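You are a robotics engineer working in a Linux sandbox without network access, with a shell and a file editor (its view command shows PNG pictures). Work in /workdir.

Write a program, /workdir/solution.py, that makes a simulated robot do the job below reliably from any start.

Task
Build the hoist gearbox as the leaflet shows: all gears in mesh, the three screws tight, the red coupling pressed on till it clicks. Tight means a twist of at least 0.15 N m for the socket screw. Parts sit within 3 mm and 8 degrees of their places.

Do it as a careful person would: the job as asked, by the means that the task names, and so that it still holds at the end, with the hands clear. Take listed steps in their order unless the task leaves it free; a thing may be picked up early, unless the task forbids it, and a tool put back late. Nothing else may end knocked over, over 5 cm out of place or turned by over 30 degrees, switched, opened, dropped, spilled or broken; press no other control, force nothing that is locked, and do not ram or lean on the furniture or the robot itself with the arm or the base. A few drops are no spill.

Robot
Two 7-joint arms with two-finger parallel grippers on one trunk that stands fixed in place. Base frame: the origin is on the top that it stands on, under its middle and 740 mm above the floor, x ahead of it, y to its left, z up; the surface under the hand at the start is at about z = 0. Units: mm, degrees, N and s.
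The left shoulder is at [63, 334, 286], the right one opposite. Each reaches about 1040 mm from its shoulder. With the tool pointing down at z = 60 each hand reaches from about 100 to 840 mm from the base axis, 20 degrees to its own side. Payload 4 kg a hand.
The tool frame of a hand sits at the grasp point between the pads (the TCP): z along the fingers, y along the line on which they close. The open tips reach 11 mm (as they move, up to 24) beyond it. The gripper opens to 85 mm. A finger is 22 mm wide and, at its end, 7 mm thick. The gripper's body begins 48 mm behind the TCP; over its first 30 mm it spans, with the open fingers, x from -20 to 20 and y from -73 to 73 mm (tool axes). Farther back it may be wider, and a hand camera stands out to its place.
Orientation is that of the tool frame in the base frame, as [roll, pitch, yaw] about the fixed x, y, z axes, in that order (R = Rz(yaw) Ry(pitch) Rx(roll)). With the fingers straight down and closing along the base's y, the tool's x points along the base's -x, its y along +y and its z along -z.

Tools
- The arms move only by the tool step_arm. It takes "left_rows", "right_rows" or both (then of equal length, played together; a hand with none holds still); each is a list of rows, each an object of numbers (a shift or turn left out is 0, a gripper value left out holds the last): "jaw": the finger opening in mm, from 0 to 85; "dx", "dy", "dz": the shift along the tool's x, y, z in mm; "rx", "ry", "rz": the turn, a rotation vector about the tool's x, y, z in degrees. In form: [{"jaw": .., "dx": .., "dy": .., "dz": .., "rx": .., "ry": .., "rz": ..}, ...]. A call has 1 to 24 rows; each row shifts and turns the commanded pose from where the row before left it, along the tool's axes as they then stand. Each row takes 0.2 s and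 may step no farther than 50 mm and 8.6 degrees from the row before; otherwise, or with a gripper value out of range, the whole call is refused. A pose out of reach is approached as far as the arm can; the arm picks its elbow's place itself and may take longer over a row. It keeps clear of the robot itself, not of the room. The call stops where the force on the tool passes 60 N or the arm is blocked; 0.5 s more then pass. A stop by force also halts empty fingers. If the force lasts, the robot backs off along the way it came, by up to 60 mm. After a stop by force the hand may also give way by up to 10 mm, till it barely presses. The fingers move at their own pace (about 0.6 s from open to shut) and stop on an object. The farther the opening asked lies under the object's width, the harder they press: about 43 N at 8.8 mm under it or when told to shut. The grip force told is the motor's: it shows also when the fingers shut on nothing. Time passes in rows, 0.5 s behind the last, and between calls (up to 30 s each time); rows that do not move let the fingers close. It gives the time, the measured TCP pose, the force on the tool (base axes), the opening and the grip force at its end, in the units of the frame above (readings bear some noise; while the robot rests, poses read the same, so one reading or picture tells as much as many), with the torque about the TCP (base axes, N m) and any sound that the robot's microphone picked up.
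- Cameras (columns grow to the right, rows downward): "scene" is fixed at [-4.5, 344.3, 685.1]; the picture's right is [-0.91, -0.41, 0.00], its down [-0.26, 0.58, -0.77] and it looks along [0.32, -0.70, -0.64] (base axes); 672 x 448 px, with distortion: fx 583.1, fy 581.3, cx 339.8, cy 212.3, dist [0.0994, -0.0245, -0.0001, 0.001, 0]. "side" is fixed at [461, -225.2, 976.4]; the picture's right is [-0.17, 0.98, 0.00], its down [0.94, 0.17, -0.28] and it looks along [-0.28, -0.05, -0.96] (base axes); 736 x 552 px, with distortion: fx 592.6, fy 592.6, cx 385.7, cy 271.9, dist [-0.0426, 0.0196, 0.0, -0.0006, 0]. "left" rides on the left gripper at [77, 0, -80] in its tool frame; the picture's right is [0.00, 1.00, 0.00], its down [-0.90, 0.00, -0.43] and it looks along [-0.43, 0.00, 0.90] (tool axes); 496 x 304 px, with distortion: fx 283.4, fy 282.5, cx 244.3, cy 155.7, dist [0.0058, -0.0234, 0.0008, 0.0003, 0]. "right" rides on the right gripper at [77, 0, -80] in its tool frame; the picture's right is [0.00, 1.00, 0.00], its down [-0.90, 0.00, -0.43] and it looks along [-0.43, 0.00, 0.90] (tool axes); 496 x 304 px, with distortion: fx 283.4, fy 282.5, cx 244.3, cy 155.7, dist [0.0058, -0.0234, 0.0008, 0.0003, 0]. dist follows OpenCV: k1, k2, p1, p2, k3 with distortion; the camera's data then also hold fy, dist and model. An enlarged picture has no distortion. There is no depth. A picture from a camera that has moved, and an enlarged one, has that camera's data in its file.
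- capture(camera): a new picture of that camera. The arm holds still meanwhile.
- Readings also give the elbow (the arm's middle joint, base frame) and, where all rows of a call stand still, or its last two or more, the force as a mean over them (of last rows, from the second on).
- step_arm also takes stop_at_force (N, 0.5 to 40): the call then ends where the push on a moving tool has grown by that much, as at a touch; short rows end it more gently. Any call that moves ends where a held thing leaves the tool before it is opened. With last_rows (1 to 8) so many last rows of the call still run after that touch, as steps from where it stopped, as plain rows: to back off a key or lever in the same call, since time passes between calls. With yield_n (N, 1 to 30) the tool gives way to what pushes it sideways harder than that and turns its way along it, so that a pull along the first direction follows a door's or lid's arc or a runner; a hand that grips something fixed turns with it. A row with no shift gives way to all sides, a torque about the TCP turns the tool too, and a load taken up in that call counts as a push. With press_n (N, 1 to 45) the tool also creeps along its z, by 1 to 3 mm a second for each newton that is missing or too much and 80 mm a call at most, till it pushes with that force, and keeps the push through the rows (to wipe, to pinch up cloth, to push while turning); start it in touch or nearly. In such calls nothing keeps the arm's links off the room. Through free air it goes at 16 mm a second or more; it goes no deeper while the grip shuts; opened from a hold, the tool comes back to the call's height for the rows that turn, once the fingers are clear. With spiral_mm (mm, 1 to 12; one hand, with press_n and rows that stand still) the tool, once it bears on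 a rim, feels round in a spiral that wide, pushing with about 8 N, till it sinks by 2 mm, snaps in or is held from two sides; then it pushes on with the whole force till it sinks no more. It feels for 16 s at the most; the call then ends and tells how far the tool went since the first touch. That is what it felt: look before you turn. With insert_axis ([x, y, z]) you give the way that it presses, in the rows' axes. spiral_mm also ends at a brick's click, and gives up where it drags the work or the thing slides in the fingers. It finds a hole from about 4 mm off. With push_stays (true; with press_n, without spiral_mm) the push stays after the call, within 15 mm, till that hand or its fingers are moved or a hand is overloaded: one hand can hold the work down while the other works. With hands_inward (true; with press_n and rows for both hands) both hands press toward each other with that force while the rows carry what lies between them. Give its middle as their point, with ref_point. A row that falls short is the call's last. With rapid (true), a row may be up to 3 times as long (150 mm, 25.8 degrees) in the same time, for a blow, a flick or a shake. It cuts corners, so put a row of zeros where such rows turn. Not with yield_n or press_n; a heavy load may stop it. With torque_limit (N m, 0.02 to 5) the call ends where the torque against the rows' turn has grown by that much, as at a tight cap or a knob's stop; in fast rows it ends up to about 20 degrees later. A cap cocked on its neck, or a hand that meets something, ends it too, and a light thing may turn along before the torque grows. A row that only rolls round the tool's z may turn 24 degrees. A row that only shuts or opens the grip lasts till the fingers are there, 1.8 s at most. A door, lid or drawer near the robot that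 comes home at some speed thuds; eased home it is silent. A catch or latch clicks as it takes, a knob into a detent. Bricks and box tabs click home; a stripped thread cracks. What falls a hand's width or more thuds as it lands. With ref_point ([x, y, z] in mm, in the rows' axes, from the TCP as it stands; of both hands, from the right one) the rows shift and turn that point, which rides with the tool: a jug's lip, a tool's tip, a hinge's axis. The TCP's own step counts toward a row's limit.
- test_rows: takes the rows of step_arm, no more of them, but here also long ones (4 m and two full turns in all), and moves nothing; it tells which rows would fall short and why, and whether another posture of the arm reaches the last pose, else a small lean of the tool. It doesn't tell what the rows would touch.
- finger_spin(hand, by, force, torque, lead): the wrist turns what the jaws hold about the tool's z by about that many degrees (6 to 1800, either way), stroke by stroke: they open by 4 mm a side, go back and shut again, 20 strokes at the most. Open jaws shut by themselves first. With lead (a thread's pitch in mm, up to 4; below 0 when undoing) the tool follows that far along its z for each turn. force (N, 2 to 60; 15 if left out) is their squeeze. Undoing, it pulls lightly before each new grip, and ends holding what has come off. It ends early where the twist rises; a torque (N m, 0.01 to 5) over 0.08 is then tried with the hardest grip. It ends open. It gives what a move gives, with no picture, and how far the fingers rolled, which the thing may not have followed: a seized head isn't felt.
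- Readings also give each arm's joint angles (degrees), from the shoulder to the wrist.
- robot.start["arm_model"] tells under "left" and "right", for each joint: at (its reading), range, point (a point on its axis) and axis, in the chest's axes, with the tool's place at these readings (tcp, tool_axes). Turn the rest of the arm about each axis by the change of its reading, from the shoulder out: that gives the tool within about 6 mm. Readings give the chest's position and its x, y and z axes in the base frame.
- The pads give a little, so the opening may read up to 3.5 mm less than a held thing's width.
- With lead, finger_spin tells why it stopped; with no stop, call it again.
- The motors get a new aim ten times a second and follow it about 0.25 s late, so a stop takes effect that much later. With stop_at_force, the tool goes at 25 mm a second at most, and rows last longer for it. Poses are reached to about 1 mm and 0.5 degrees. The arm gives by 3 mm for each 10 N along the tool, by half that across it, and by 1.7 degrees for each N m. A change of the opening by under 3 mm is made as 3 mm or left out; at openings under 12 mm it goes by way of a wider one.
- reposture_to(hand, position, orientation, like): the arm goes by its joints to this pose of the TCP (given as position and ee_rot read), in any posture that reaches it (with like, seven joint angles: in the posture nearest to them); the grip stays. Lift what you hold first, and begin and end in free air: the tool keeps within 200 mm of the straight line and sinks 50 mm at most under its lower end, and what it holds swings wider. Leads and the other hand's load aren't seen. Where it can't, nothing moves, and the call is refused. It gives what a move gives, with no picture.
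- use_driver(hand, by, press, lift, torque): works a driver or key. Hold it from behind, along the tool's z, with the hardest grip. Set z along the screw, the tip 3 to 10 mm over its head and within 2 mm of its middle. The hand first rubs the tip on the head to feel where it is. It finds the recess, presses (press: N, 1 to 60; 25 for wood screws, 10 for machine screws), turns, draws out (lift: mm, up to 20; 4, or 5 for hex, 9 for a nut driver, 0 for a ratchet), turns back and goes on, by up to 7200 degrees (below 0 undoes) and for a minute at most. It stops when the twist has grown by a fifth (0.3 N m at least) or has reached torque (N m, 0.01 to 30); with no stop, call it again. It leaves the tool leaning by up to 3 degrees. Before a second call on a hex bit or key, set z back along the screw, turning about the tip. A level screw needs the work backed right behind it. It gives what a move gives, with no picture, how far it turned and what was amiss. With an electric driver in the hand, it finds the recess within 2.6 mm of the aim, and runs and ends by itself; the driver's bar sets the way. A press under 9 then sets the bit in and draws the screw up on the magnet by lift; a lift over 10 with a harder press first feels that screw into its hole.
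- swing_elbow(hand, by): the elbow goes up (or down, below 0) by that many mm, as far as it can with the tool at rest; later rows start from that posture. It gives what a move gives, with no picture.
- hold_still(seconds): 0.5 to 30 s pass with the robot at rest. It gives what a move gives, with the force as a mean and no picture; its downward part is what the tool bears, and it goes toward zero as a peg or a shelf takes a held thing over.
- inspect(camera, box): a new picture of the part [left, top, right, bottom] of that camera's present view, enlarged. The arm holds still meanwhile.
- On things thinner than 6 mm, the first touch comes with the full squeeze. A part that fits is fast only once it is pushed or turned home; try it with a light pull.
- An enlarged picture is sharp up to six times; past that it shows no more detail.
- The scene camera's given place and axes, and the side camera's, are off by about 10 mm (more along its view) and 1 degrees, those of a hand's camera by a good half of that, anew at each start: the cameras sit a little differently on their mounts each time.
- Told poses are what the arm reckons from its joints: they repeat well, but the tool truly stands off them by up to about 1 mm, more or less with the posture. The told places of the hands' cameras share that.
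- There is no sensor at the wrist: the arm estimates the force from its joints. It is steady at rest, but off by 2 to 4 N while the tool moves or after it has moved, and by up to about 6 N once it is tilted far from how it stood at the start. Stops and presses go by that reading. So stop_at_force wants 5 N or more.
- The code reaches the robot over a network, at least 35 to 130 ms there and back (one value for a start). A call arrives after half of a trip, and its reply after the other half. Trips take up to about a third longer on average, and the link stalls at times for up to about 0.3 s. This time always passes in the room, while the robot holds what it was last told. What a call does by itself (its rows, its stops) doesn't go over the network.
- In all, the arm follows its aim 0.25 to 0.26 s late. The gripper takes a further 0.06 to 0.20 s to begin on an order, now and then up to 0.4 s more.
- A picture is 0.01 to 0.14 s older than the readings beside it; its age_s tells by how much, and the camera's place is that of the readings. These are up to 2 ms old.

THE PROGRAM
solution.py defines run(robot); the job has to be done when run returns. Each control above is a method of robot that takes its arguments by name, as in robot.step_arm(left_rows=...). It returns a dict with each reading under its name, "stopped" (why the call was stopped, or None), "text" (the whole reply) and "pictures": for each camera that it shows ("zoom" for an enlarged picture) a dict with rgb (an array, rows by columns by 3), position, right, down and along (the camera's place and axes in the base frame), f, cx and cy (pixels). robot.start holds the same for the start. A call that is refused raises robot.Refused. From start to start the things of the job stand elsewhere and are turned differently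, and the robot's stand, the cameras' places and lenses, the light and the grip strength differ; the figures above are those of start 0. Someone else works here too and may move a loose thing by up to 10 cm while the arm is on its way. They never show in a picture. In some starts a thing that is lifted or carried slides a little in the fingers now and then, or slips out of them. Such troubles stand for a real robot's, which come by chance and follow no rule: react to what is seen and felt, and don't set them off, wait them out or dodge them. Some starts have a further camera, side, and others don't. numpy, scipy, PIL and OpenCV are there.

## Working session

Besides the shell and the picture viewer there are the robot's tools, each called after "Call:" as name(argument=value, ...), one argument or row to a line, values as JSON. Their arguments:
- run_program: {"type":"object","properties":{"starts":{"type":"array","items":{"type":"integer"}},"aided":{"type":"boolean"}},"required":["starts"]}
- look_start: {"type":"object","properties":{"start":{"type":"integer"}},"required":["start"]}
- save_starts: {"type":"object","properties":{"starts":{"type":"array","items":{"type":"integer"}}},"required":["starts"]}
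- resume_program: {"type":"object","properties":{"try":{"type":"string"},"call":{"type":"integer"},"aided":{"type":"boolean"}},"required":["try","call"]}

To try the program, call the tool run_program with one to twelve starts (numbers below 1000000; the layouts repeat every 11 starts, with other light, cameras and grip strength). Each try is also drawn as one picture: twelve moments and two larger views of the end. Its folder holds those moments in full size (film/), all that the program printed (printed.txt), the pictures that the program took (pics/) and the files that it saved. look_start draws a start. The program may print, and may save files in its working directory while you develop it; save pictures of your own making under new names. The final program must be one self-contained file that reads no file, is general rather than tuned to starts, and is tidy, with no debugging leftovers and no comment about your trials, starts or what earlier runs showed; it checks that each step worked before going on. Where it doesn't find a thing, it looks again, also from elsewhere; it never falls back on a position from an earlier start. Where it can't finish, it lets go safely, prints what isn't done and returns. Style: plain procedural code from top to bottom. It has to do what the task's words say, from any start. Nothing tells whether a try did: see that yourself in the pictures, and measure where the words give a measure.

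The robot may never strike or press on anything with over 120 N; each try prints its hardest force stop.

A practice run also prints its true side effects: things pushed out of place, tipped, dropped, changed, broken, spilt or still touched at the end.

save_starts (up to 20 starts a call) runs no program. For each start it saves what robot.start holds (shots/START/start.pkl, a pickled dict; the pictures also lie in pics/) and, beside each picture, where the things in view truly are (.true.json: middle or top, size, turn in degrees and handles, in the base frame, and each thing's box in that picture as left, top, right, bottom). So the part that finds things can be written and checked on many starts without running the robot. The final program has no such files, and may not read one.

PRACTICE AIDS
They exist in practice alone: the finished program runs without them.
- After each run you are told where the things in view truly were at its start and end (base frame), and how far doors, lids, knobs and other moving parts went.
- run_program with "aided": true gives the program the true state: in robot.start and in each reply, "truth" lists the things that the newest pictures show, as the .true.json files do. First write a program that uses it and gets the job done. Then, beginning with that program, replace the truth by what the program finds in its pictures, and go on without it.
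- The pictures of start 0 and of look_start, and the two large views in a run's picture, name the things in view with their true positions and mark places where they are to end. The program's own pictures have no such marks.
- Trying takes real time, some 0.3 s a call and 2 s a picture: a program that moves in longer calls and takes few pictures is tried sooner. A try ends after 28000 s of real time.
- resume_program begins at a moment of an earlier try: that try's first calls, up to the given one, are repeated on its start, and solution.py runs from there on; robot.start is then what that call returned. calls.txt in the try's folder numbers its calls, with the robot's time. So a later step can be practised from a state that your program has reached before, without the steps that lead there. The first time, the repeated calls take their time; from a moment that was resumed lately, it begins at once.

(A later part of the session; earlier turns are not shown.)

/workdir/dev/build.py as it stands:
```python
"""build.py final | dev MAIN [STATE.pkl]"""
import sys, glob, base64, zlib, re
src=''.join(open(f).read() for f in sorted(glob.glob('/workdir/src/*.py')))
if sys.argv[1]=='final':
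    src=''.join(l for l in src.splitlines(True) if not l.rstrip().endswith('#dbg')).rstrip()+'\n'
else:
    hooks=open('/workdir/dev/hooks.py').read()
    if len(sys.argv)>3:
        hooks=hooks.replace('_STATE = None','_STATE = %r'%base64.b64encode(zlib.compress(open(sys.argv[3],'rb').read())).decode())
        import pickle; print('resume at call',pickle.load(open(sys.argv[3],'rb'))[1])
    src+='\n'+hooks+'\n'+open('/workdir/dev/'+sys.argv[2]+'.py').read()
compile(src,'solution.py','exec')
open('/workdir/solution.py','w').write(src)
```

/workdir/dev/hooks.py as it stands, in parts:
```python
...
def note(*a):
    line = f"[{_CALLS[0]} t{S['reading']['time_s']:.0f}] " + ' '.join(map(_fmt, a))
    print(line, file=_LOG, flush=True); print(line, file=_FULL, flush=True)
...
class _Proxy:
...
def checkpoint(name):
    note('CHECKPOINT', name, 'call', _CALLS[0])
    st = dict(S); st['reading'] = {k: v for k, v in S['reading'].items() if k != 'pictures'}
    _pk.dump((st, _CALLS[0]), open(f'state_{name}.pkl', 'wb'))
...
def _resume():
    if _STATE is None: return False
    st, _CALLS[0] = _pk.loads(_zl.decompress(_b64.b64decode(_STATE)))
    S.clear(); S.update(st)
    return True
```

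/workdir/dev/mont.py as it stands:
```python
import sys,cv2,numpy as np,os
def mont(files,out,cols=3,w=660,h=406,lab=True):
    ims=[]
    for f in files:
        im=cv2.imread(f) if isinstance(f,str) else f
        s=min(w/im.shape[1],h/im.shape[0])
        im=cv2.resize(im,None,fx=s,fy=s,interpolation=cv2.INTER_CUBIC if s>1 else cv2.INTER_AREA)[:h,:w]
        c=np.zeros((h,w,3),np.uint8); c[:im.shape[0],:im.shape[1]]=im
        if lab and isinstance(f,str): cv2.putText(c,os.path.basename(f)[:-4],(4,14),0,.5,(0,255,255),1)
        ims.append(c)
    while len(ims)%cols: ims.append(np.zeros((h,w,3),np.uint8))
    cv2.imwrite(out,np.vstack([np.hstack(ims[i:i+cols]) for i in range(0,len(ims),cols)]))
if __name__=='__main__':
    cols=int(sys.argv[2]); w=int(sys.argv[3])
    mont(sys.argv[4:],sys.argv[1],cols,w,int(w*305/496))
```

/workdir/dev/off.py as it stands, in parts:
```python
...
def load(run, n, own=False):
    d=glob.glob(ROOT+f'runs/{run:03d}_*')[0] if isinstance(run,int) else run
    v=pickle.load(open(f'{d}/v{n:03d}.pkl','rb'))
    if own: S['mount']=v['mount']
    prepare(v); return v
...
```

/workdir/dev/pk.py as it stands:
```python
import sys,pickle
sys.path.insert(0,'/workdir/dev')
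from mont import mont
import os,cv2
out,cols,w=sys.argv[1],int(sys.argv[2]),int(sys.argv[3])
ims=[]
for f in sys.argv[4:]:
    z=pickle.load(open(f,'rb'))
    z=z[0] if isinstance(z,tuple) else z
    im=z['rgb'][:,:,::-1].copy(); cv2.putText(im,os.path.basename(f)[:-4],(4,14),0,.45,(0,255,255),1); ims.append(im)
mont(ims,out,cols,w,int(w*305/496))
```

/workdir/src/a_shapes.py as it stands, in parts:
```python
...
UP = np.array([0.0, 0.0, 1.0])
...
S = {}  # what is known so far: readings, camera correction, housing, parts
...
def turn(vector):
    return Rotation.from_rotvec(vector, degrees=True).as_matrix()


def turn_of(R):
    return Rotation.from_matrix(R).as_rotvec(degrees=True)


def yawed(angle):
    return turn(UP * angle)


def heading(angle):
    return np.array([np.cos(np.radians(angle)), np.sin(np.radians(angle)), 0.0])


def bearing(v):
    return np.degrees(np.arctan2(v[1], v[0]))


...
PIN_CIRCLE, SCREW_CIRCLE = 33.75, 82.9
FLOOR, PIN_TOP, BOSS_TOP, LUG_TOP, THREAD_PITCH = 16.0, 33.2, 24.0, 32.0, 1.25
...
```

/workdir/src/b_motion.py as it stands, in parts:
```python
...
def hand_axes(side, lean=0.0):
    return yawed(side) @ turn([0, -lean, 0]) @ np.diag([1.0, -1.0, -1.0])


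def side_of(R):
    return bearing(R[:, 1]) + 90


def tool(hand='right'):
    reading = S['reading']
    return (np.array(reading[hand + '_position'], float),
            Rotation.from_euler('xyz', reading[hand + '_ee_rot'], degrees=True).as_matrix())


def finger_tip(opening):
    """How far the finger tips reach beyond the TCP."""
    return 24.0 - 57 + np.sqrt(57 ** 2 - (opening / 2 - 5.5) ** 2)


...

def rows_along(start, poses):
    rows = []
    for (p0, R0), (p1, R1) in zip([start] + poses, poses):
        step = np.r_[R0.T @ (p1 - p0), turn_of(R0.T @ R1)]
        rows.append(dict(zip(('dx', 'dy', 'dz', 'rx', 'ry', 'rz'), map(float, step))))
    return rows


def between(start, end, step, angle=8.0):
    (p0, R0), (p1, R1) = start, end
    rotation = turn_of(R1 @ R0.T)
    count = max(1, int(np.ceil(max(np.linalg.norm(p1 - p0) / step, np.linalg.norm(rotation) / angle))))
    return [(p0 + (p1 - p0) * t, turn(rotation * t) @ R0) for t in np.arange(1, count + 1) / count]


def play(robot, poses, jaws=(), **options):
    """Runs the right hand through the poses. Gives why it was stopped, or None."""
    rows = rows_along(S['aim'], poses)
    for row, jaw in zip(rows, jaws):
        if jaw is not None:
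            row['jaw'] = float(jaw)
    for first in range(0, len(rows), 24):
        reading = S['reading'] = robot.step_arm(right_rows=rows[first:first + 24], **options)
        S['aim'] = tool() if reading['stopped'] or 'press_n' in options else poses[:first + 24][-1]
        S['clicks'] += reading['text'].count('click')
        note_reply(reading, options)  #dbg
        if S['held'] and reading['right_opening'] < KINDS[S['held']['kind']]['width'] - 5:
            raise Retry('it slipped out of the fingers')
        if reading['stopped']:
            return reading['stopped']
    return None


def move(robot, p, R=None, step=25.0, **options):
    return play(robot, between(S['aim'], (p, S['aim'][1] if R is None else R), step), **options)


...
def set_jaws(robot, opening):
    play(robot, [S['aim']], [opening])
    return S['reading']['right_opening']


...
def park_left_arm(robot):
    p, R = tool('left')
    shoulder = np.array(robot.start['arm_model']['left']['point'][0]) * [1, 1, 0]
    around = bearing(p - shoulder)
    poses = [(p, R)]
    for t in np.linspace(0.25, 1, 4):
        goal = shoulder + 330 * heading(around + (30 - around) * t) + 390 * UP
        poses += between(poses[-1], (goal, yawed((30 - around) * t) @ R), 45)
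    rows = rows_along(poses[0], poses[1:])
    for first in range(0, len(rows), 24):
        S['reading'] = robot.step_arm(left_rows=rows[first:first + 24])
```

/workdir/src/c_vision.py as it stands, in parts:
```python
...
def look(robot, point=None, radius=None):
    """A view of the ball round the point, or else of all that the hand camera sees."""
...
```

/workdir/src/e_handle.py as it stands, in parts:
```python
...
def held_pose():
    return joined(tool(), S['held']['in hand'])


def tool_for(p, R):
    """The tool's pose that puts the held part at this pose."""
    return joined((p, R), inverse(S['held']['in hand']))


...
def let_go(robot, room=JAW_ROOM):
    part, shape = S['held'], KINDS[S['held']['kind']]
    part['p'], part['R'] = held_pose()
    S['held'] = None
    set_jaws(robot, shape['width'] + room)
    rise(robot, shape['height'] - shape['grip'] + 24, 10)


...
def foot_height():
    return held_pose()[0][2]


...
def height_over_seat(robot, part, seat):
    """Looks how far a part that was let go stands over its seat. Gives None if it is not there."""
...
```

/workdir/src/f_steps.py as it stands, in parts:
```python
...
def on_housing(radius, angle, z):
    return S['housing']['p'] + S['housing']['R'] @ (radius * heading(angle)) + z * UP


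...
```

```bash
cd /workdir && ls -la runs/002_start0 runs/002_start0/pics runs/003_start0/pics | head -90; python3 -c "
import json,glob
for f in sorted(glob.glob('shots/0/pics/*side.true.json')):
    d=json.load(open(f)); print(json.dumps(d)[:4500])
"
```

```text
runs/002_start0:
total 1240
drwxr-xr-x  4 agent agent    4096 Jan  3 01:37 .
drwxr-xr-x 25 agent agent    4096 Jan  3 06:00 ..
-rw-r--r--  1 agent agent     256 Jan  1  1970 calls.txt
drwxr-xr-x  2 agent agent    4096 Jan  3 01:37 film
-rw-r--r--  1 agent agent 1239121 Jan  1  1970 film.png
drwxr-xr-x  2 agent agent    4096 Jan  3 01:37 pics
-rw-r--r--  1 agent agent    3945 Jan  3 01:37 printed.txt
-rw-r--r--  1 agent agent    2867 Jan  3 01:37 solution.py

runs/002_start0/pics:
total 3780
drwxr-xr-x 2 agent agent   4096 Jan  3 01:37 .
drwxr-xr-x 4 agent agent   4096 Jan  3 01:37 ..
-rw-r--r-- 1 agent agent    272 Jan  1  1970 000_left.json
-rw-r--r-- 1 agent agent 211170 Jan  1  1970 000_left.png
-rw-r--r-- 1 agent agent    272 Jan  1  1970 000_right.json
-rw-r--r-- 1 agent agent 218227 Jan  1  1970 000_right.png
-rw-r--r-- 1 agent agent    273 Jan  1  1970 000_scene.json
-rw-r--r-- 1 agent agent 442537 Jan  1  1970 000_scene.png
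-rw-r--r-- 1 agent agent    271 Jan  1  1970 000_side.json
-rw-r--r-- 1 agent agent 514824 Jan  1  1970 000_side.png
-rw-r--r-- 1 agent agent    271 Jan  1  1970 005_right.json
-rw-r--r-- 1 agent agent 222997 Jan  1  1970 005_right.png
-rw-r--r-- 1 agent agent    192 Jan  1  1970 006_zoom.json
-rw-r--r-- 1 agent agent 199689 Jan  1  1970 006_zoom.png
-rw-r--r-- 1 agent agent    191 Jan  1  1970 007_zoom.json
-rw-r--r-- 1 agent agent 203220 Jan  1  1970 007_zoom.png
-rw-r--r-- 1 agent agent    190 Jan  1  1970 008_zoom.json
-rw-r--r-- 1 agent agent 224018 Jan  1  1970 008_zoom.png
-rw-r--r-- 1 agent agent    189 Jan  1  1970 009_zoom.json
-rw-r--r-- 1 agent agent 218677 Jan  1  1970 009_zoom.png
-rw-r--r-- 1 agent agent    193 Jan  1  1970 011_zoom.json
-rw-r--r-- 1 agent agent 249784 Jan  1  1970 011_zoom.png
-rw-r--r-- 1 agent agent    273 Jan  1  1970 013_right.json
-rw-r--r-- 1 agent agent 220866 Jan  1  1970 013_right.png
-rw-r--r-- 1 agent agent    195 Jan  1  1970 014_zoom.json
-rw-r--r-- 1 agent agent 232478 Jan  1  1970 014_zoom.png
-rw-r--r-- 1 agent agent    194 Jan  1  1970 015_zoom.json
-rw-r--r-- 1 agent agent 210403 Jan  1  1970 015_zoom.png
-rw-r--r-- 1 agent agent    196 Jan  1  1970 016_zoom.json
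-rw-r--r-- 1 agent agent 409688 Jan  1  1970 016_zoom.png

runs/003_start0/pics:
total 4652
drwxr-xr-x 2 agent agent   4096 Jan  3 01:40 .
drwxr-xr-x 4 agent agent   4096 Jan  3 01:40 ..
-rw-r--r-- 1 agent agent    272 Jan  1  1970 000_left.json
-rw-r--r-- 1 agent agent 211170 Jan  1  1970 000_left.png
-rw-r--r-- 1 agent agent    272 Jan  1  1970 000_right.json
-rw-r--r-- 1 agent agent 218227 Jan  1  1970 000_right.png
-rw-r--r-- 1 agent agent    273 Jan  1  1970 000_scene.json
-rw-r--r-- 1 agent agent 442537 Jan  1  1970 000_scene.png
-rw-r--r-- 1 agent agent    271 Jan  1  1970 000_side.json
-rw-r--r-- 1 agent agent 514824 Jan  1  1970 000_side.png
-rw-r--r-- 1 agent agent    192 Jan  1  1970 006_zoom.json
-rw-r--r-- 1 agent agent 210515 Jan  1  1970 006_zoom.png
-rw-r--r-- 1 agent agent    195 Jan  1  1970 008_zoom.json
-rw-r--r-- 1 agent agent 187678 Jan  1  1970 008_zoom.png
-rw-r--r-- 1 agent agent    191 Jan  1  1970 010_zoom.json
-rw-r--r-- 1 agent agent 186798 Jan  1  1970 010_zoom.png
-rw-r--r-- 1 agent agent    193 Jan  1  1970 013_zoom.json
-rw-r--r-- 1 agent agent 205238 Jan  1  1970 013_zoom.png
-rw-r--r-- 1 agent agent    196 Jan  1  1970 016_zoom.json
-rw-r--r-- 1 agent agent 184550 Jan  1  1970 016_zoom.png
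-rw-r--r-- 1 agent agent    194 Jan  1  1970 017_zoom.json
-rw-r--r-- 1 agent agent 185908 Jan  1  1970 017_zoom.png
-rw-r--r-- 1 agent agent    190 Jan  1  1970 018_zoom.json
-rw-r--r-- 1 agent agent 201652 Jan  1  1970 018_zoom.png
-rw-r--r-- 1 agent agent    193 Jan  1  1970 021_zoom.json
-rw-r--r-- 1 agent agent 198130 Jan  1  1970 021_zoom.png
-rw-r--r-- 1 agent agent    193 Jan  1  1970 023_zoom.json
-rw-r--r-- 1 agent agent 205368 Jan  1  1970 023_zoom.png
-rw-r--r-- 1 agent agent    194 Jan  1  1970 024_zoom.json
-rw-r--r-- 1 agent agent 177445 Jan  1  1970 024_zoom.png
-rw-r--r-- 1 agent agent    192 Jan  1  1970 026_zoom.json
-rw-r--r-- 1 agent agent 177068 Jan  1  1970 026_zoom.png
-rw-r--r-- 1 agent agent    192 Jan  1  1970 027_zoom.json
-rw-r--r-- 1 agent agent 174943 Jan  1  1970 027_zoom.png
-rw-r--r-- 1 agent agent    194 Jan  1  1970 030_zoom.json
-rw-r--r-- 1 agent agent 179930 Jan  1  1970 030_zoom.png
-rw-r--r-- 1 agent agent    192 Jan  1  1970 032_zoom.json
-rw-r--r-- 1 agent agent 180050 Jan  1  1970 032_zoom.png
-rw-r--r-- 1 agent agent    193 Jan  1  1970 033_zoom.json
-rw-r--r-- 1 agent agent 190424 Jan  1  1970 033_zoom.png
-rw-r--r-- 1 agent agent    200 Jan  1  1970 037_zoom.json
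-rw-r--r-- 1 agent agent 190654 Jan  1  1970 037_zoom.png
-rw-r--r-- 1 agent agent    198 Jan  1  1970 038_zoom.json
-rw-r--r-- 1 agent agent 199289 Jan  1  1970 038_zoom.png
{"time_s": 0.0, "things": [{"name": "bronze bush", "centre": [171.0, -205.0, 8.0], "size": [16.0, 15.0, 16.0], "yaw": -59.0, "tilt": 0, "foot_top_z": [0.0, 17.0], "box": [420, 262, 430, 274]}, {"name": "bronze bush", "centre": [225.0, -207.0, 8.0], "size": [16.0, 15.0, 16.0], "yaw": -126.0, "tilt": 0, "foot_top_z": [0.0, 17.0], "box": [413, 293, 423, 305]}, {"name": "bronze bush", "centre": [214.0, -304.0, 8.0], "size": [16.0, 15.0, 16.0], "yaw": -116.0, "tilt": 0, "foot_top_z": [0.0, 17.0], "box": [357, 277, 368, 288]}, {"name": "bronze bush", "centre": [222.0, -260.0, 8.0], "size": [16.0, 15.0, 16.0], "yaw": -102.0, "tilt": 0, "foot_top_z": [0.0, 17.0], "box": [382, 286, 393, 297]}, {"name": "planet gear", "centre": [136.0, -145.0, 8.0], "size": [42.0, 42.0, 16.0], "yaw": -75.0, "tilt": 0, "foot_top_z": [0.0, 16.0], "box": [450, 242, 476, 268]}, {"name": "planet gear", "centre": [135.0, -263.0, 8.0], "size": [42.0, 42.0, 16.0], "yaw": -94.0, "tilt": 0, "foot_top_z": [0.0, 16.0], "box": [382, 230, 407, 256]}, {"name": "planet gear", "centre": [179.0, -367.0, 8.0], "size": [42.0, 42.0, 16.0], "yaw": -65.0, "tilt": 0, "foot_top_z": [0.0, 16.0], "box": [318, 244, 343, 270]}, {"name": "sun gear shaft", "centre": [210.0, -486.0, 38.0], "size": [34.0, 34.0, 76.0], "yaw": -81.0, "tilt": 0, "foot_top_z": [0.0, 76.0], "box": [246, 246, 269, 274]}, {"name": "ring gear", "centre": [371.0, -463.0, 9.0], "size": [123.0, 124.0, 18.0], "yaw": -82.0, "tilt": 0, "foot_top_z": [0.0, 18.0], "box": [209, 319, 288, 397]}, {"name": "gearbox cover", "centre": [384.0, -280.0, 27.0], "size": [165.0, 165.0, 54.0], "yaw": -30.0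, "tilt": 0, "foot_top_z": [0.0, 54.0], "box": [318, 344, 419, 451]}, {"name": "socket screw", "centre": [395.0, -35.0, 22.0], "size": [13.0, 13.0, 24.0], "yaw": -90.0, "tilt": 0, "foot_top_z": [10.0, 34.0], "box": [506, 414, 516, 423]}, {"name": "socket screw", "centre": [395.0, -75.0, 22.0], "size": [13.0, 13.0, 24.0], "yaw": -90.0, "tilt": 0, "foot_top_z": [10.0, 34.0], "box": [481, 410, 490, 418]}, {"name": "socket screw", "centre": [395.0, -115.0, 22.0], "size": [13.0, 13.0, 24.0], "yaw": -90.0, "tilt": 0, "foot_top_z": [10.0, 34.0], "box": [456, 406, 464, 414]}, {"name": "drive coupling", "centre": [266.0, -501.0, 15.0], "size": [30.0, 30.0, 29.0], "yaw": -87.0, "tilt": 0, "foot_top_z": [0.0, 29.0], "box": [231, 281, 251, 302]}, {"name": "leaflet", "centre": [584.0, -215.0, 133.0], "size": [420.0, 193.0, 265.0], "yaw": -90.0, "tilt": 0, "foot_top_z": [0.0, 265.0], "box": [179, 434, 530, 564]}, {"name": "hex key", "centre": [455.0, -75.0, 13.0], "size": [95.0, 36.0, 6.0], "yaw": -90.0, "tilt": 0, "foot_top_z": [10.0, 16.0], "handles": [[440.0, -65.0, 13.0]], "box": [447, 438, 510, 461]}]}
```

View /workdir/runs/002_start0/pics/009_zoom.png

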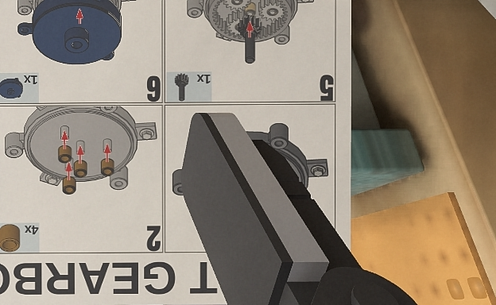

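View /workdir/runs/002_start0/pics/008_zoom.png

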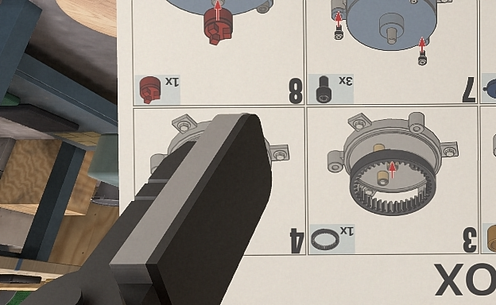

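View /workdir/runs/002_start0/pics/005_right.png

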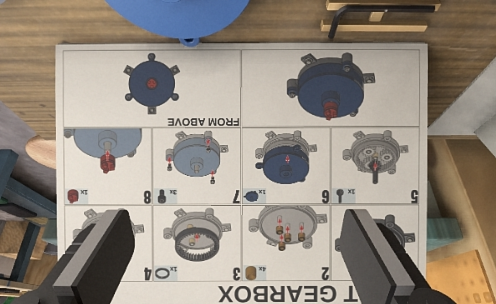

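```bash
cd /workdir && cat runs/017_start0/log.txt; cut -c1-200 runs/017_start0/full.txt; tail -30 runs/017_start0/calls.txt | cut -c1-300
```

```text
start [0.9 0.  1.6] [-0.2  0.1 -0.1]
tiny dz [0.6  0.1  2.36] [-0.2  0.1 -0.2]
tiny dz [0.6  0.1  3.32] [-0.2  0.1 -0.2]
tiny dz [0.6  0.   4.28] [-0.2  0.1 -0.2]
tiny dz [0.6  0.   5.24] [-0.2  0.1 -0.2]
tiny rz [0.6  0.   5.14] [-0.2   0.1  -0.16]
tiny rz [0.6  0.   5.04] [-0.2   0.1  -0.12]
tiny rz [0.6  0.   5.04] [-0.2   0.09 -0.08]
arc [ 0.7  -0.1   5.64] [-0.14  0.02 -0.18]
arc [0.8  0.4  5.44] [-0.11  0.3  -0.48]
arc [0.7  0.4  5.64] [-0.19  0.23 -0.48]
17 [0.7  0.4  5.54] [-0.27  0.17 -0.38]
0 [0.7  0.4  5.54] [-0.27  0.17 -0.38]
17 [0.7  0.4  5.44] [-0.27  0.17 -0.38]
0 [0.7  0.4  5.44] [-0.27  0.17 -0.38]
jaw+dz [0.8  0.8  5.04] [-0.27  0.17 -0.38]
jaw+dz [0.8  0.8  4.94] [-0.27  0.17 -0.38]
jaw+dz [0.9  0.7  4.94] [-0.27  0.17 -0.38]
2.0 [0.6  0.8  5.54] [-0.34  0.11 -0.58]
2.0 [0.7  1.3  5.54] [ 0.02  0.14 -0.38]
   #323 [330.9, -150.0, 161.6] [179.9, 0.2, 35.9] F[-1.6, 2.8, -0.3] T[-0.49, -0.08, 0.0] o30.5 g0.1 j[48, 14, 18, 121, -6, 45, 9]  
   #324 [330.6, -149.9, 161.4] [179.9, 0.2, 35.8] F[-1.5, 2.8, -0.3] T[-0.48, -0.07, 0.01] o30.5 g0.1 j[48, 14, 18, 121, -6, 45, 9]  
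   #325 [330.6, -149.9, 161.4] [179.9, 0.2, 35.8] F[-1.6, 2.7, -0.3] T[-0.5, -0.07, -0.01] o30.5 g0.2 j[48, 14, 18, 121, -6, 45, 9]  
   #326 [330.6, -150.0, 161.4] [179.9, 0.2, 35.8] F[-1.5, 2.7, -0.3] T[-0.47, -0.06, 0.0] o30.5 g0.1 j[48, 14, 18, 121, -6, 45, 9]  
   #327 [330.6, -150.0, 161.4] [179.9, 0.2, 35.8] F[-1.7, 2.7, -0.3] T[-0.48, -0.09, 0.0] o30.5 g0.1 j[48, 14, 18, 121, -6, 45, 9]  
   #328 [330.6, -150.0, 161.3] [179.9, 0.2, 36.8] F[-1.5, 2.0, -0.3] T[-0.35, -0.02, -0.02] o30.5 g0.0 j[48, 14, 18, 121, -6, 45, 10]  
   #329 [330.6, -150.0, 161.2] [179.9, 0.2, 37.8] F[-0.7, 1.2, 0.1] T[-0.27, 0.06, -0.03] o30.5 g0.0 j[48, 14, 17, 121, -6, 45, 11]  
   #330 [330.6, -150.0, 161.2] [179.9, 0.2, 38.8] F[-0.3, 1.0, 0.9] T[-0.27, 0.08, 0.02] o30.5 g0.0 j[48, 14, 17, 121, -6, 45, 12]  
   #331 [330.7, -150.1, 161.8] [179.9, 0.1, 38.7] F[-1.7, 1.2, 0.1] T[-0.08, -0.15, -0.19] o30.5 g0.1 j[46, 14, 15, 121, -5, 45, 11]  
   #332 [330.8, -149.6, 161.6] [-179.9, 0.3, 38.4] F[-2.5, 1.6, -0.5] T[-0.19, -0.15, -0.06] o30.5 g0.0 j[46, 14, 15, 121, -5, 46, 11]  
   #333 [330.7, -149.6, 161.8] [180.0, 0.3, 38.4] F[-1.8, 0.8, 0.2] T[0.2, -0.12, -0.25] o30.5 g0.0 j[46, 14, 16, 121, -5, 46, 11]  
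   #334 [330.7, -149.6, 161.7] [179.9, 0.3, 38.5] F[-1.8, 0.8, 0.1] T[0.18, -0.13, -0.26] o17.6 g0.2 j[46, 14, 15, 121, -5, 46, 11]  
   #335 [330.7, -149.6, 161.7] [179.9, 0.3, 38.5] F[-1.8, 0.8, 0.2] T[0.21, -0.13, -0.24] o0.0 g35.0 j[46, 14, 15, 121, -5, 46, 11]  
   #336 [330.7, -149.6, 161.6] [179.9, 0.3, 38.5] F[-1.8, 0.8, 0.1] T[0.18, -0.12, -0.25] o16.7 g0.0 j[46, 14, 15, 121, -5, 46, 11]  
   #337 [330.7, -149.6, 161.6] [179.9, 0.3, 38.5] F[-1.8, 0.8, 0.1] T[0.18, -0.11, -0.26] o0.0 g34.3 j[46, 14, 15, 121, -5, 46, 11]  
   #338 [330.8, -149.2, 160.2] [179.9, 0.3, 38.5] F[-1.7, 0.6, 0.6] T[0.16, -0.12, -0.24] o0.0 g34.8 j[46, 15, 15, 121, -5, 45, 11]  
   #339 [330.8, -149.2, 159.1] [179.9, 0.3, 38.5] F[-2.0, 0.4, 0.7] T[0.2, -0.1, -0.18] o0.0 g34.3 j[46, 15, 15, 121, -5, 45, 11]  
   #340 [330.9, -149.3, 158.1] [179.9, 0.3, 38.5] F[-2.0, 0.0, 0.0] T[0.2, -0.12, -0.18] o0.0 g34.4 j[46, 15, 15, 121, -5, 45, 11]  
   #341 [330.6, -149.2, 158.7] [179.8, 0.3, 38.3] F[-2.1, 1.3, 1.3] T[-0.16, -0.26, -0.09] o0.0 g35.1 j[48, 15, 17, 121, -6, 45, 11] {'rapid': True} 
   #342 [330.7, -148.7, 158.7] [-179.9, 0.1, 38.5] F[-1.3, 1.8, -1.0] T[-0.24, -0.26, 0.06] o0.0 g34.0 j[47, 15, 16, 121, -6, 45, 12] {'rapid': True} 
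313 522.8 s inspect
314 534.4 s step_arm
315 539.8 s step_arm
316 542.3 s step_arm
317 543.1 s step_arm
318 544.7 s step_arm
319 545.6 s step_arm
320 546.6 s step_arm
321 548.2 s step_arm
322 548.3 s inspect
323 550.4 s step_arm
324 555.8 s step_arm
325 561.2 s step_arm
326 566.6 s step_arm
327 572.0 s step_arm
328 577.4 s step_arm
329 582.8 s step_arm
330 588.2 s step_arm
331 591.6 s step_arm
332 594.8 s step_arm
333 598.0 s step_arm
334 599.0 s step_arm
335 600.2 s step_arm
336 601.5 s step_arm
337 602.5 s step_arm
338 605.1 s step_arm
339 608.0 s step_arm
340 611.0 s step_arm
341 613.0 s step_arm
342 615.0 s step_arm
```

```bash
cd /workdir && python3 - <<'E'
import re
s=open('src/b_motion.py').read()
old=s[s.index('def rows_along'):s.index('def between')]
new='''def rows_along(start, poses):
    """Rows that lead through the poses, in the steps that the arm takes. Also gives the pose where they end."""
    rows, (p, R) = [], start
    for p_next, R_next in poses:
        shift, rotation = np.round(R.T @ (p_next - p), 1), np.round(turn_of(R.T @ R_next), 2)
        rows.append(dict(zip(('dx', 'dy', 'dz', 'rx', 'ry', 'rz'), map(float, np.r_[shift, rotation]))))
        p, R = p + R @ shift, R @ turn(rotation)
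    return rows, (p, R)


'''
s=s.replace(old,new)
old=s[s.index('    rows = rows_along(S[\'aim\'], poses)'):s.index("        S['clicks']")]
new='''    for first in range(0, len(poses), 24):
        rows, end = rows_along(S['aim'], poses[first:first + 24])
        for row, jaw in zip(rows, jaws[first:]):
            if jaw is not None:
                row['jaw'] = float(jaw)
        reading = S['reading'] = robot.step_arm(right_rows=rows, **options)
        S['aim'] = tool() if reading['stopped'] or 'press_n' in options else end
'''
s=s.replace(old,new)
s=s.replace("    rows = rows_along(poses[0], poses[1:])\n","    rows, _ = rows_along(poses[0], poses[1:])\n")
open('src/b_motion.py','w').write(s)
E
cat > dev/t_screw.py <<'E'
def run(robot):
    robot = _Proxy(robot); t = _time.time()
    try:
        _resume()
        seat = on_housing(SCREW_CIRCLE, 60, FLOOR)
        out = bearing(seat - S['housing']['p'])
        part = S['held']
        off = bearing(held_pose()[1][:, 0]) - side_of(tool()[1])
        def at(angle, z):
            return tool_for(np.r_[seat[:2], z], yawed(out + off + angle))
        z = foot_height() - 0.8
        play(robot, [at(-a, z) for a in (8, 16, 24)])
        for k in range(20):
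            poses, jaws = [], []
            for _ in range(3):
                z1 = max(16.3, z - 48 / 360 * 1.25)
                poses += [at(-24, z), at(0, z), at(24, z), at(24, z), at(24, z), at(0, (z + z1) / 2), at(-24, z1), at(-24, z1)]
                jaws += [17, None, None, None, 0, None, None, None]
                z = z1
            play(robot, poses, jaws, rapid=True)
            r0 = S['reading']
            set_jaws(robot, 17)
            r1 = S['reading']
            note('strokes', k, z, held_pose()[0] - seat, np.subtract(r0['right_wrist_force'], r1['right_wrist_force']), np.subtract(r0['right_torque'], r1['right_torque']), r0['right_opening'], r0['right_ee_rot'][2], r1['right_ee_rot'][2])
            if k % 3 == 1: look(robot, seat + 24 * UP, 20)
            if k == 12: checkpoint('screw_low')
        let_go(robot, 4)
        height_over_seat(robot, part, seat)
        checkpoint('screw_done')
    except Exception:
        print(_tb.format_exc()[-300:])
    print(_time.time() - t, _time.process_time())
E
python3 dev/build.py dev t_screw runs/016_start0/state_screw_in.pkl
```

```text
resume at call 334
```

Call:
resume_program(
  try="runs/016_start0",
  call=334,
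)

```text
start 0: the program ran to its end; ended at 754 s after 51 calls; force stops 0; side effects: none; picture: runs/018_start0/film.png
truly, at the start (base frame, mm): bronze bush middle [171.0, -205.0, 8.0], turned -59.0 degrees; bronze bush middle [225.0, -207.0, 8.0], turned -126.0 degrees; bronze bush middle [214.0, -304.0, 8.0], turned -116.0 degrees; bronze bush middle [222.0, -260.0, 8.0], turned -102.0 degrees; planet gear middle [136.0, -145.0, 8.0], turned -75.0 degrees; planet gear middle [135.0, -263.0, 8.0], turned -94.0 degrees; planet gear middle [179.0, -367.0, 8.0], turned -65.0 degrees; sun gear shaft middle [210.0, -486.0, 38.0], turned -81.0 degrees; ring gear middle [371.0, -463.0, 9.0], turned -82.0 degrees; gearbox cover middle [384.0, -280.0, 27.0], turned -30.0 degrees; socket screw middle [395.0, -35.0, 22.0], turned -90.0 degrees; socket screw middle [395.0, -75.0, 22.0], turned -90.0 degrees; socket screw middle [395.0, -115.0, 22.0], turned -90.0 degrees; drive coupling middle [266.0, -501.0, 15.0], turned -87.0 degrees; leaflet middle [584.0, -215.0, 133.0], turned -90.0 degrees; hex key middle [455.0, -75.0, 13.0], turned -90.0 degrees
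truly, at the end (base frame, mm): sun gear shaft middle [255.0, -90.0, 54.0], turned 6.0 degrees; gearbox cover middle [244.0, -90.0, 43.0], turned -90.0 degrees; socket screw middle [296.0, -18.0, 28.0], turned -85.0 degrees; socket screw middle [395.0, -75.0, 22.0], turned -90.0 degrees; socket screw middle [395.0, -115.0, 22.0], turned -90.0 degrees; drive coupling middle [266.0, -501.0, 15.0], turned -87.0 degrees; hex key middle [455.0, -75.0, 13.0], turned -90.0 degrees; thrust washer middle [420.0, 145.0, 12.0], turned -90.0 degrees; grease seal middle [420.0, 215.0, 15.0], turned -90.0 degrees; leaflet middle [584.0, -215.0, 133.0], turned -90.0 degrees; wheel nut middle [260.0, 315.0, 12.0], turned -90.0 degrees; ball bearing middle [180.0, 320.0, 8.0], turned -90.0 degrees; wheel hub middle [400.0, 345.0, 34.0], turned -90.0 degrees; brake disc middle [390.0, 530.0, 10.0], turned -70.0 degrees; leaflet middle [584.0, 305.0, 133.0], turned -90.0 degrees; ball bearing middle [180.0, 395.0, 8.0], turned -90.0 degrees
211.92486381530762 0.8762574
```

```bash
cd /workdir && cat runs/018_start0/log.txt; python3 dev/pk.py v/m.png 4 496 runs/018_start0/v00*.pkl
```

```text
[337 t575] strokes 0 22.48 [-0.24  0.17  6.68] [1.1 0.  1.5] [-0.05 -0.12 -0.07] 11.10 36.00 36.00
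[339 t585] strokes 1 21.98 [0.01 0.1  5.68] [1.6 0.3 0.4] [0.06 0.12 0.01] 13.20 36.00 36.10
[342 t594] strokes 2 21.48 [-0.21  0.2   5.69] [ 1.6 -0.7  0. ] [-0.02  0.09  0.02] 12.70 36.00 36.10
[344 t603] strokes 3 20.98 [-0.69  0.12  5.07] [3.1 1.4 0. ] [-0.15  0.26 -0.02] 12.70 36.30 35.90
[346 t613] strokes 4 20.48 [-0.05  0.17  4.68] [ 0.8 -0.6  0.1] [-0.18 -0.02  0.03] 12.70 35.80 35.90
[349 t622] strokes 5 19.98 [-0.31  0.04  3.72] [ 0.  -0.9  2.3] [-0.14 -0.05  0.06] 11.60 36.00 36.00
[351 t631] strokes 6 19.48 [-0.    0.02  3.18] [ 1.  -0.5  0.2] [ 0.11  0.03 -0.06] 13.20 35.80 35.90
[353 t640] strokes 7 18.98 [0.14 0.04 2.71] [ 0.6 -0.9 -0.1] [-0.05 -0.04 -0.01] 12.70 36.10 36.20
[356 t650] strokes 8 18.48 [0.48 0.35 2.46] [ 0.5 -1.2 -0.6] [ 0.1  -0.08  0.16] 12.70 35.90 36.00
[358 t659] strokes 9 17.98 [-0.55  0.03  2.17] [ 2.3  1.1 -0.3] [-0.1   0.05  0.07] 12.70 35.90 36.00
[360 t668] strokes 10 17.48 [0.14 0.07 1.79] [ 1.2  0.4 -0.1] [-0.01  0.04 -0.03] 13.20 35.80 35.90
[363 t677] strokes 11 16.98 [0.14 0.17 0.69] [1.4 0.5 0.2] [-0.13 -0.02  0.06] 13.20 35.90 35.90
[365 t686] strokes 12 16.48 [-0.44 -0.02  0.42] [ 1.7  0.3 -0.1] [ 0.   -0.16 -0.02] 13.20 35.70 36.20
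[365 t686] CHECKPOINT screw_low call 365
[367 t695] strokes 13 16.30 [0.   0.12 0.09] [0.  0.9 0. ] [-0.11 -0.17  0.  ] 12.70 36.00 36.00
[370 t704] strokes 14 16.30 [-0.11 -0.11  0.51] [ 0.9 -0.7 -0.2] [-0.03  0.21 -0.16] 12.70 35.70 36.20
[372 t714] strokes 15 16.30 [-0.5   0.02  0.09] [ 1.5 -1.7  3.9] [0.03 0.12 0.02] 13.20 36.00 36.00
[374 t724] strokes 16 16.30 [-0.28 -0.01  0.22] [1.9 0.4 3. ] [-0.05  0.09  0.15] 13.20 35.90 35.90
[377 t733] strokes 17 16.30 [-0.19  0.1   0.08] [ 2.8 -0.3  2.8] [0.04 0.13 0.12] 13.20 36.10 36.10
[379 t742] strokes 18 16.30 [-0.57 -0.15  0.09] [ 0.9 -1.   1.4] [ 0.23 -0.05  0.  ] 13.20 36.00 36.00
[381 t751] strokes 19 16.30 [ 0.13 -0.02  0.02] [ 1.4 -0.9  2.4] [0.01 0.04 0.08] 13.20 36.00 36.00
[385 t754] seated screw 7 0.93 [ 0.31 -0.03  0.16] [ 0.14  0.12 -3.89]
[385 t754] CHECKPOINT screw_done call 385
```

View /workdir/v/m.png

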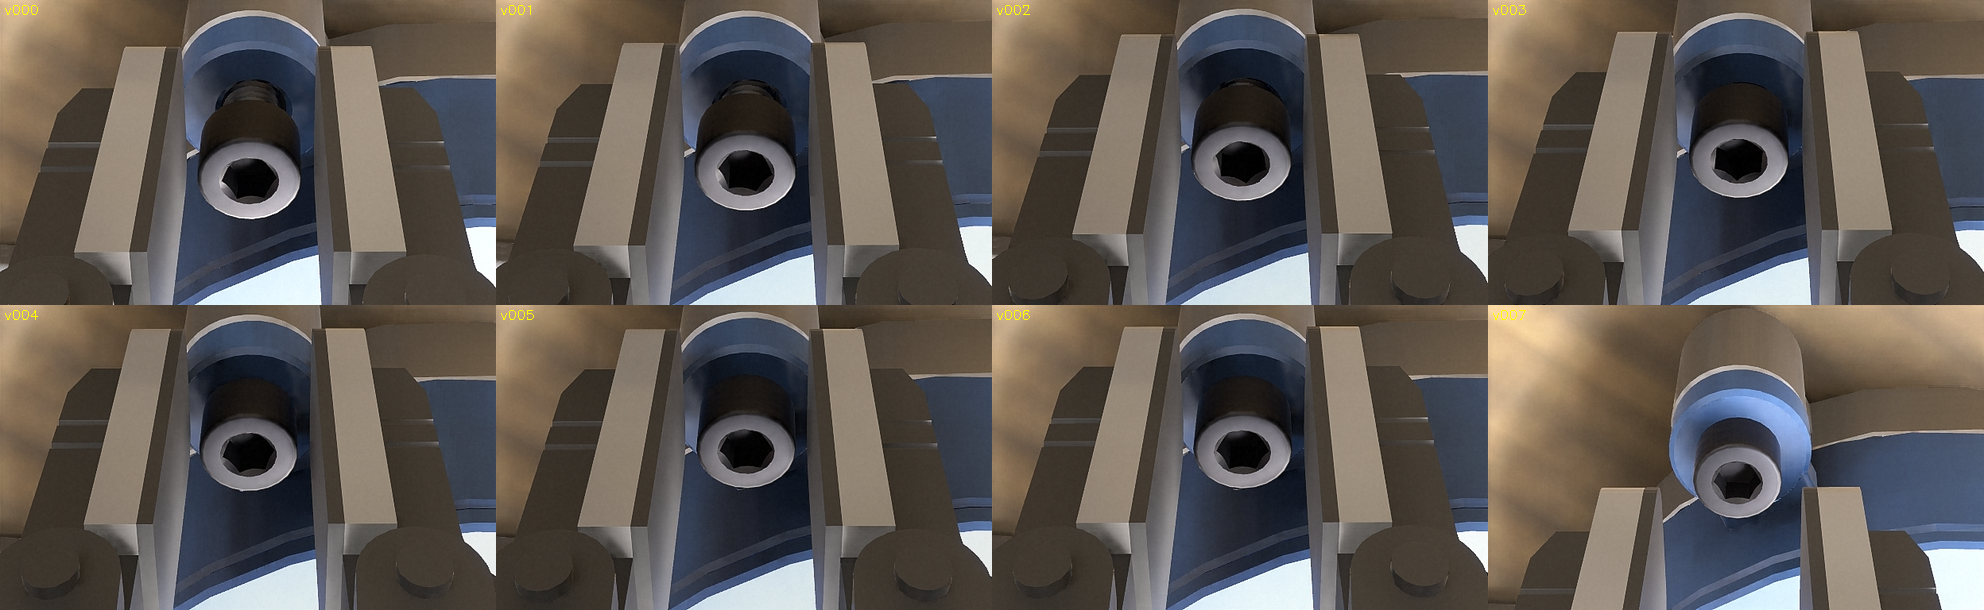

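```bash
cd /workdir && cat > dev/t_screw2.py <<'E'
def run(robot):
    robot = _Proxy(robot); t = _time.time()
    try:
        _resume()
        seat = on_housing(SCREW_CIRCLE, 60, FLOOR)
        out = bearing(seat - S['housing']['p'])
        def at(angle, z=16.3, aside=6.5):
            return (np.r_[seat[:2], z + 17.5 + finger_tip(13)] + aside * heading(out + angle), hand_axes(out + angle))
        move(robot, *at(-20), step=8)
        for grip in (17, 0):
          for limit in (0.1, 0.15, 0.2, 0.3, 0.4, 0.55):
            play(robot, [S['aim']] + [at(a) for a in range(-20, 21, 8)] + [at(20)] * 2, [17] + [None] * 7 + [grip]) if False else None
            set_jaws(robot, 17)
            play(robot, between(S['aim'], at(20), 5, 6) + [at(20)])
            set_jaws(robot, grip)
            r0 = S['reading']
            stopped = play(robot, [at(a) for a in np.arange(18, -21, -2)], torque_limit=limit)
            r1 = S['reading']
            set_jaws(robot, 17)
            r2 = S['reading']
            note('grip', grip, limit, stopped, side_of(tool()[1]) - out, r0['right_torque'][2], r1['right_torque'][2], r2['right_torque'][2], r1['right_wrist_force'], r1['right_gripper_force'])
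            if grip == 0: look(robot, seat + 24 * UP, 20)
        # stepwise readings
        play(robot, between(S['aim'], at(20), 5, 6) + [at(20)])
        for grip in (17, 0):
            set_jaws(robot, 17)
            play(robot, between(S['aim'], at(20), 5, 6) + [at(20)])
            set_jaws(robot, grip)
            ts = []
            for a in np.arange(19, 7, -1):
                play(robot, [at(a)])
                ts.append((side_of(tool()[1]) - out - a, S['reading']['right_torque'][2]))
            note(grip, np.array(ts).T)
    except Exception:
        print(_tb.format_exc()[-300:])
    print(_time.time() - t, _time.process_time())
E
python3 dev/build.py dev t_screw2 runs/018_start0/state_screw_done.pkl
```

```text
resume at call 385
```

Call:
resume_program(
  try="runs/018_start0",
  call=385,
)

```text
start 0: the program ran to its end; ended at 890 s after 98 calls; force stops 0; side effects: gb screw0 is still touched; picture: runs/019_start0/film.png
truly, at the start (base frame, mm): bronze bush middle [171.0, -205.0, 8.0], turned -59.0 degrees; bronze bush middle [225.0, -207.0, 8.0], turned -126.0 degrees; bronze bush middle [214.0, -304.0, 8.0], turned -116.0 degrees; bronze bush middle [222.0, -260.0, 8.0], turned -102.0 degrees; planet gear middle [136.0, -145.0, 8.0], turned -75.0 degrees; planet gear middle [135.0, -263.0, 8.0], turned -94.0 degrees; planet gear middle [179.0, -367.0, 8.0], turned -65.0 degrees; sun gear shaft middle [210.0, -486.0, 38.0], turned -81.0 degrees; ring gear middle [371.0, -463.0, 9.0], turned -82.0 degrees; gearbox cover middle [384.0, -280.0, 27.0], turned -30.0 degrees; socket screw middle [395.0, -35.0, 22.0], turned -90.0 degrees; socket screw middle [395.0, -75.0, 22.0], turned -90.0 degrees; socket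 screw middle [395.0, -115.0, 22.0], turned -90.0 degrees; drive coupling middle [266.0, -501.0, 15.0], turned -87.0 degrees; leaflet middle [584.0, -215.0, 133.0], turned -90.0 degrees; hex key middle [455.0, -75.0, 13.0], turned -90.0 degrees
truly, at the end (base frame, mm): sun gear shaft middle [255.0, -90.0, 54.0], turned 6.0 degrees; gearbox cover middle [244.0, -90.0, 43.0], turned -90.0 degrees; socket screw middle [296.0, -18.0, 28.0], turned -87.0 degrees; socket screw middle [395.0, -75.0, 22.0], turned -90.0 degrees; socket screw middle [395.0, -115.0, 22.0], turned -90.0 degrees; drive coupling middle [266.0, -501.0, 15.0], turned -87.0 degrees; hex key middle [455.0, -75.0, 13.0], turned -90.0 degrees; thrust washer middle [420.0, 145.0, 12.0], turned -90.0 degrees; grease seal middle [420.0, 215.0, 15.0], turned -90.0 degrees; wheel nut middle [260.0, 315.0, 12.0], turned -90.0 degrees; leaflet middle [584.0, -215.0, 133.0], turned -90.0 degrees; ball bearing middle [180.0, 320.0, 8.0], turned -90.0 degrees; wheel hub middle [400.0, 345.0, 34.0], turned -90.0 degrees; brake disc middle [390.0, 530.0, 10.0], turned -70.0 degrees; leaflet middle [584.0, 305.0, 133.0], turned -90.0 degrees; ball bearing middle [180.0, 395.0, 8.0], turned -90.0 degrees
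143.24300241470337 0.832775685
```

```bash
cd /workdir && cat runs/019_start0/log.txt; python3 dev/pk.py v/m.png 3 400 runs/019_start0/v00*.pkl
```

```text
[391 t765] grip 17 0.10 None -19.99 -0.01 0.00 0.01 [-1.5, 0.2, -0.5] 0.00
[396 t774] grip 17 0.15 None -19.99 0.10 -0.01 -0.02 [-2.0, 1.6, 0.3] 0.10
[401 t785] grip 17 0.20 None -19.89 -0.06 -0.06 -0.06 [-0.4, 2.7, -0.6] 0.00
[406 t794] grip 17 0.30 None -19.99 -0.05 0.04 0.03 [1.1, 2.2, 0.3] 0.10
   #410 stopped in row 15 (right hand): the torque grew by the amount asked; the commanded pose is now the measured one
[411 t804] grip 17 0.40 stopped in row 15 (right hand): the torque grew by the amount asked; the commanded pose is now the measured one -8.79 -0.25 0.17 0.18 [0.2, 3.2, 1.1] 0.00
[416 t812] grip 17 0.55 None -19.99 -0.13 -0.02 -0.03 [-2.4, 1.7, 0.2] 0.00
   #420 stopped in row 11 (right hand): the torque grew by the amount asked; the commanded pose is now the measured one
[421 t820] grip 0 0.10 stopped in row 11 (right hand): the torque grew by the amount asked; the commanded pose is now the measured one 2.41 -0.01 -0.11 -0.16 [0.8, 3.0, 0.3] 43.00
   #426 stopped in row 6 (right hand): the torque grew by the amount asked; the commanded pose is now the measured one
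[427 t827] grip 0 0.15 stopped in row 6 (right hand): the torque grew by the amount asked; the commanded pose is now the measured one 9.71 -0.22 -0.10 0.05 [0.2, 2.9, 1.2] 41.90
   #432 stopped in row 11 (right hand): the torque grew by the amount asked; the commanded pose is now the measured one
[433 t834] grip 0 0.20 stopped in row 11 (right hand): the torque grew by the amount asked; the commanded pose is now the measured one 2.21 -0.10 -0.06 -0.17 [0.4, 0.7, 1.0] 42.90
   #438 stopped in row 9 (right hand): the torque grew by the amount asked; the commanded pose is now the measured one
[439 t842] grip 0 0.30 stopped in row 9 (right hand): the torque grew by the amount asked; the commanded pose is now the measured one 4.21 -0.12 0.02 0.10 [-0.9, 0.8, 1.4] 42.90
   #444 stopped in row 11 (right hand): the torque grew by the amount asked; the commanded pose is now the measured one
[445 t850] grip 0 0.40 stopped in row 11 (right hand): the torque grew by the amount asked; the commanded pose is now the measured one 1.41 -0.09 0.13 0.05 [-0.3, 1.0, 0.6] 42.80
[451 t861] grip 0 0.55 None -20.39 -0.06 0.28 0.00 [0.9, 0.0, 1.3] 43.20
[468 t876] 17 [[-0.29 -0.09 -0.09  0.01  0.01 -0.29 -0.19 -0.19 -0.19 -0.19 -0.19 -0.19]
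 [-0.02  0.08  0.11  0.03 -0.03  0.11  0.12  0.15  0.14 -0.02  0.03  0.05]]
[483 t890] 0 [[-0.09 -0.09 -0.09 -0.19 -0.19  0.01  0.01 -0.39  0.01 -0.09 -0.29 -0.29]
 [-0.01  0.03  0.03 -0.01  0.06 -0.03 -0.12 -0.16 -0.27 -0.25 -0.23 -0.28]]
```

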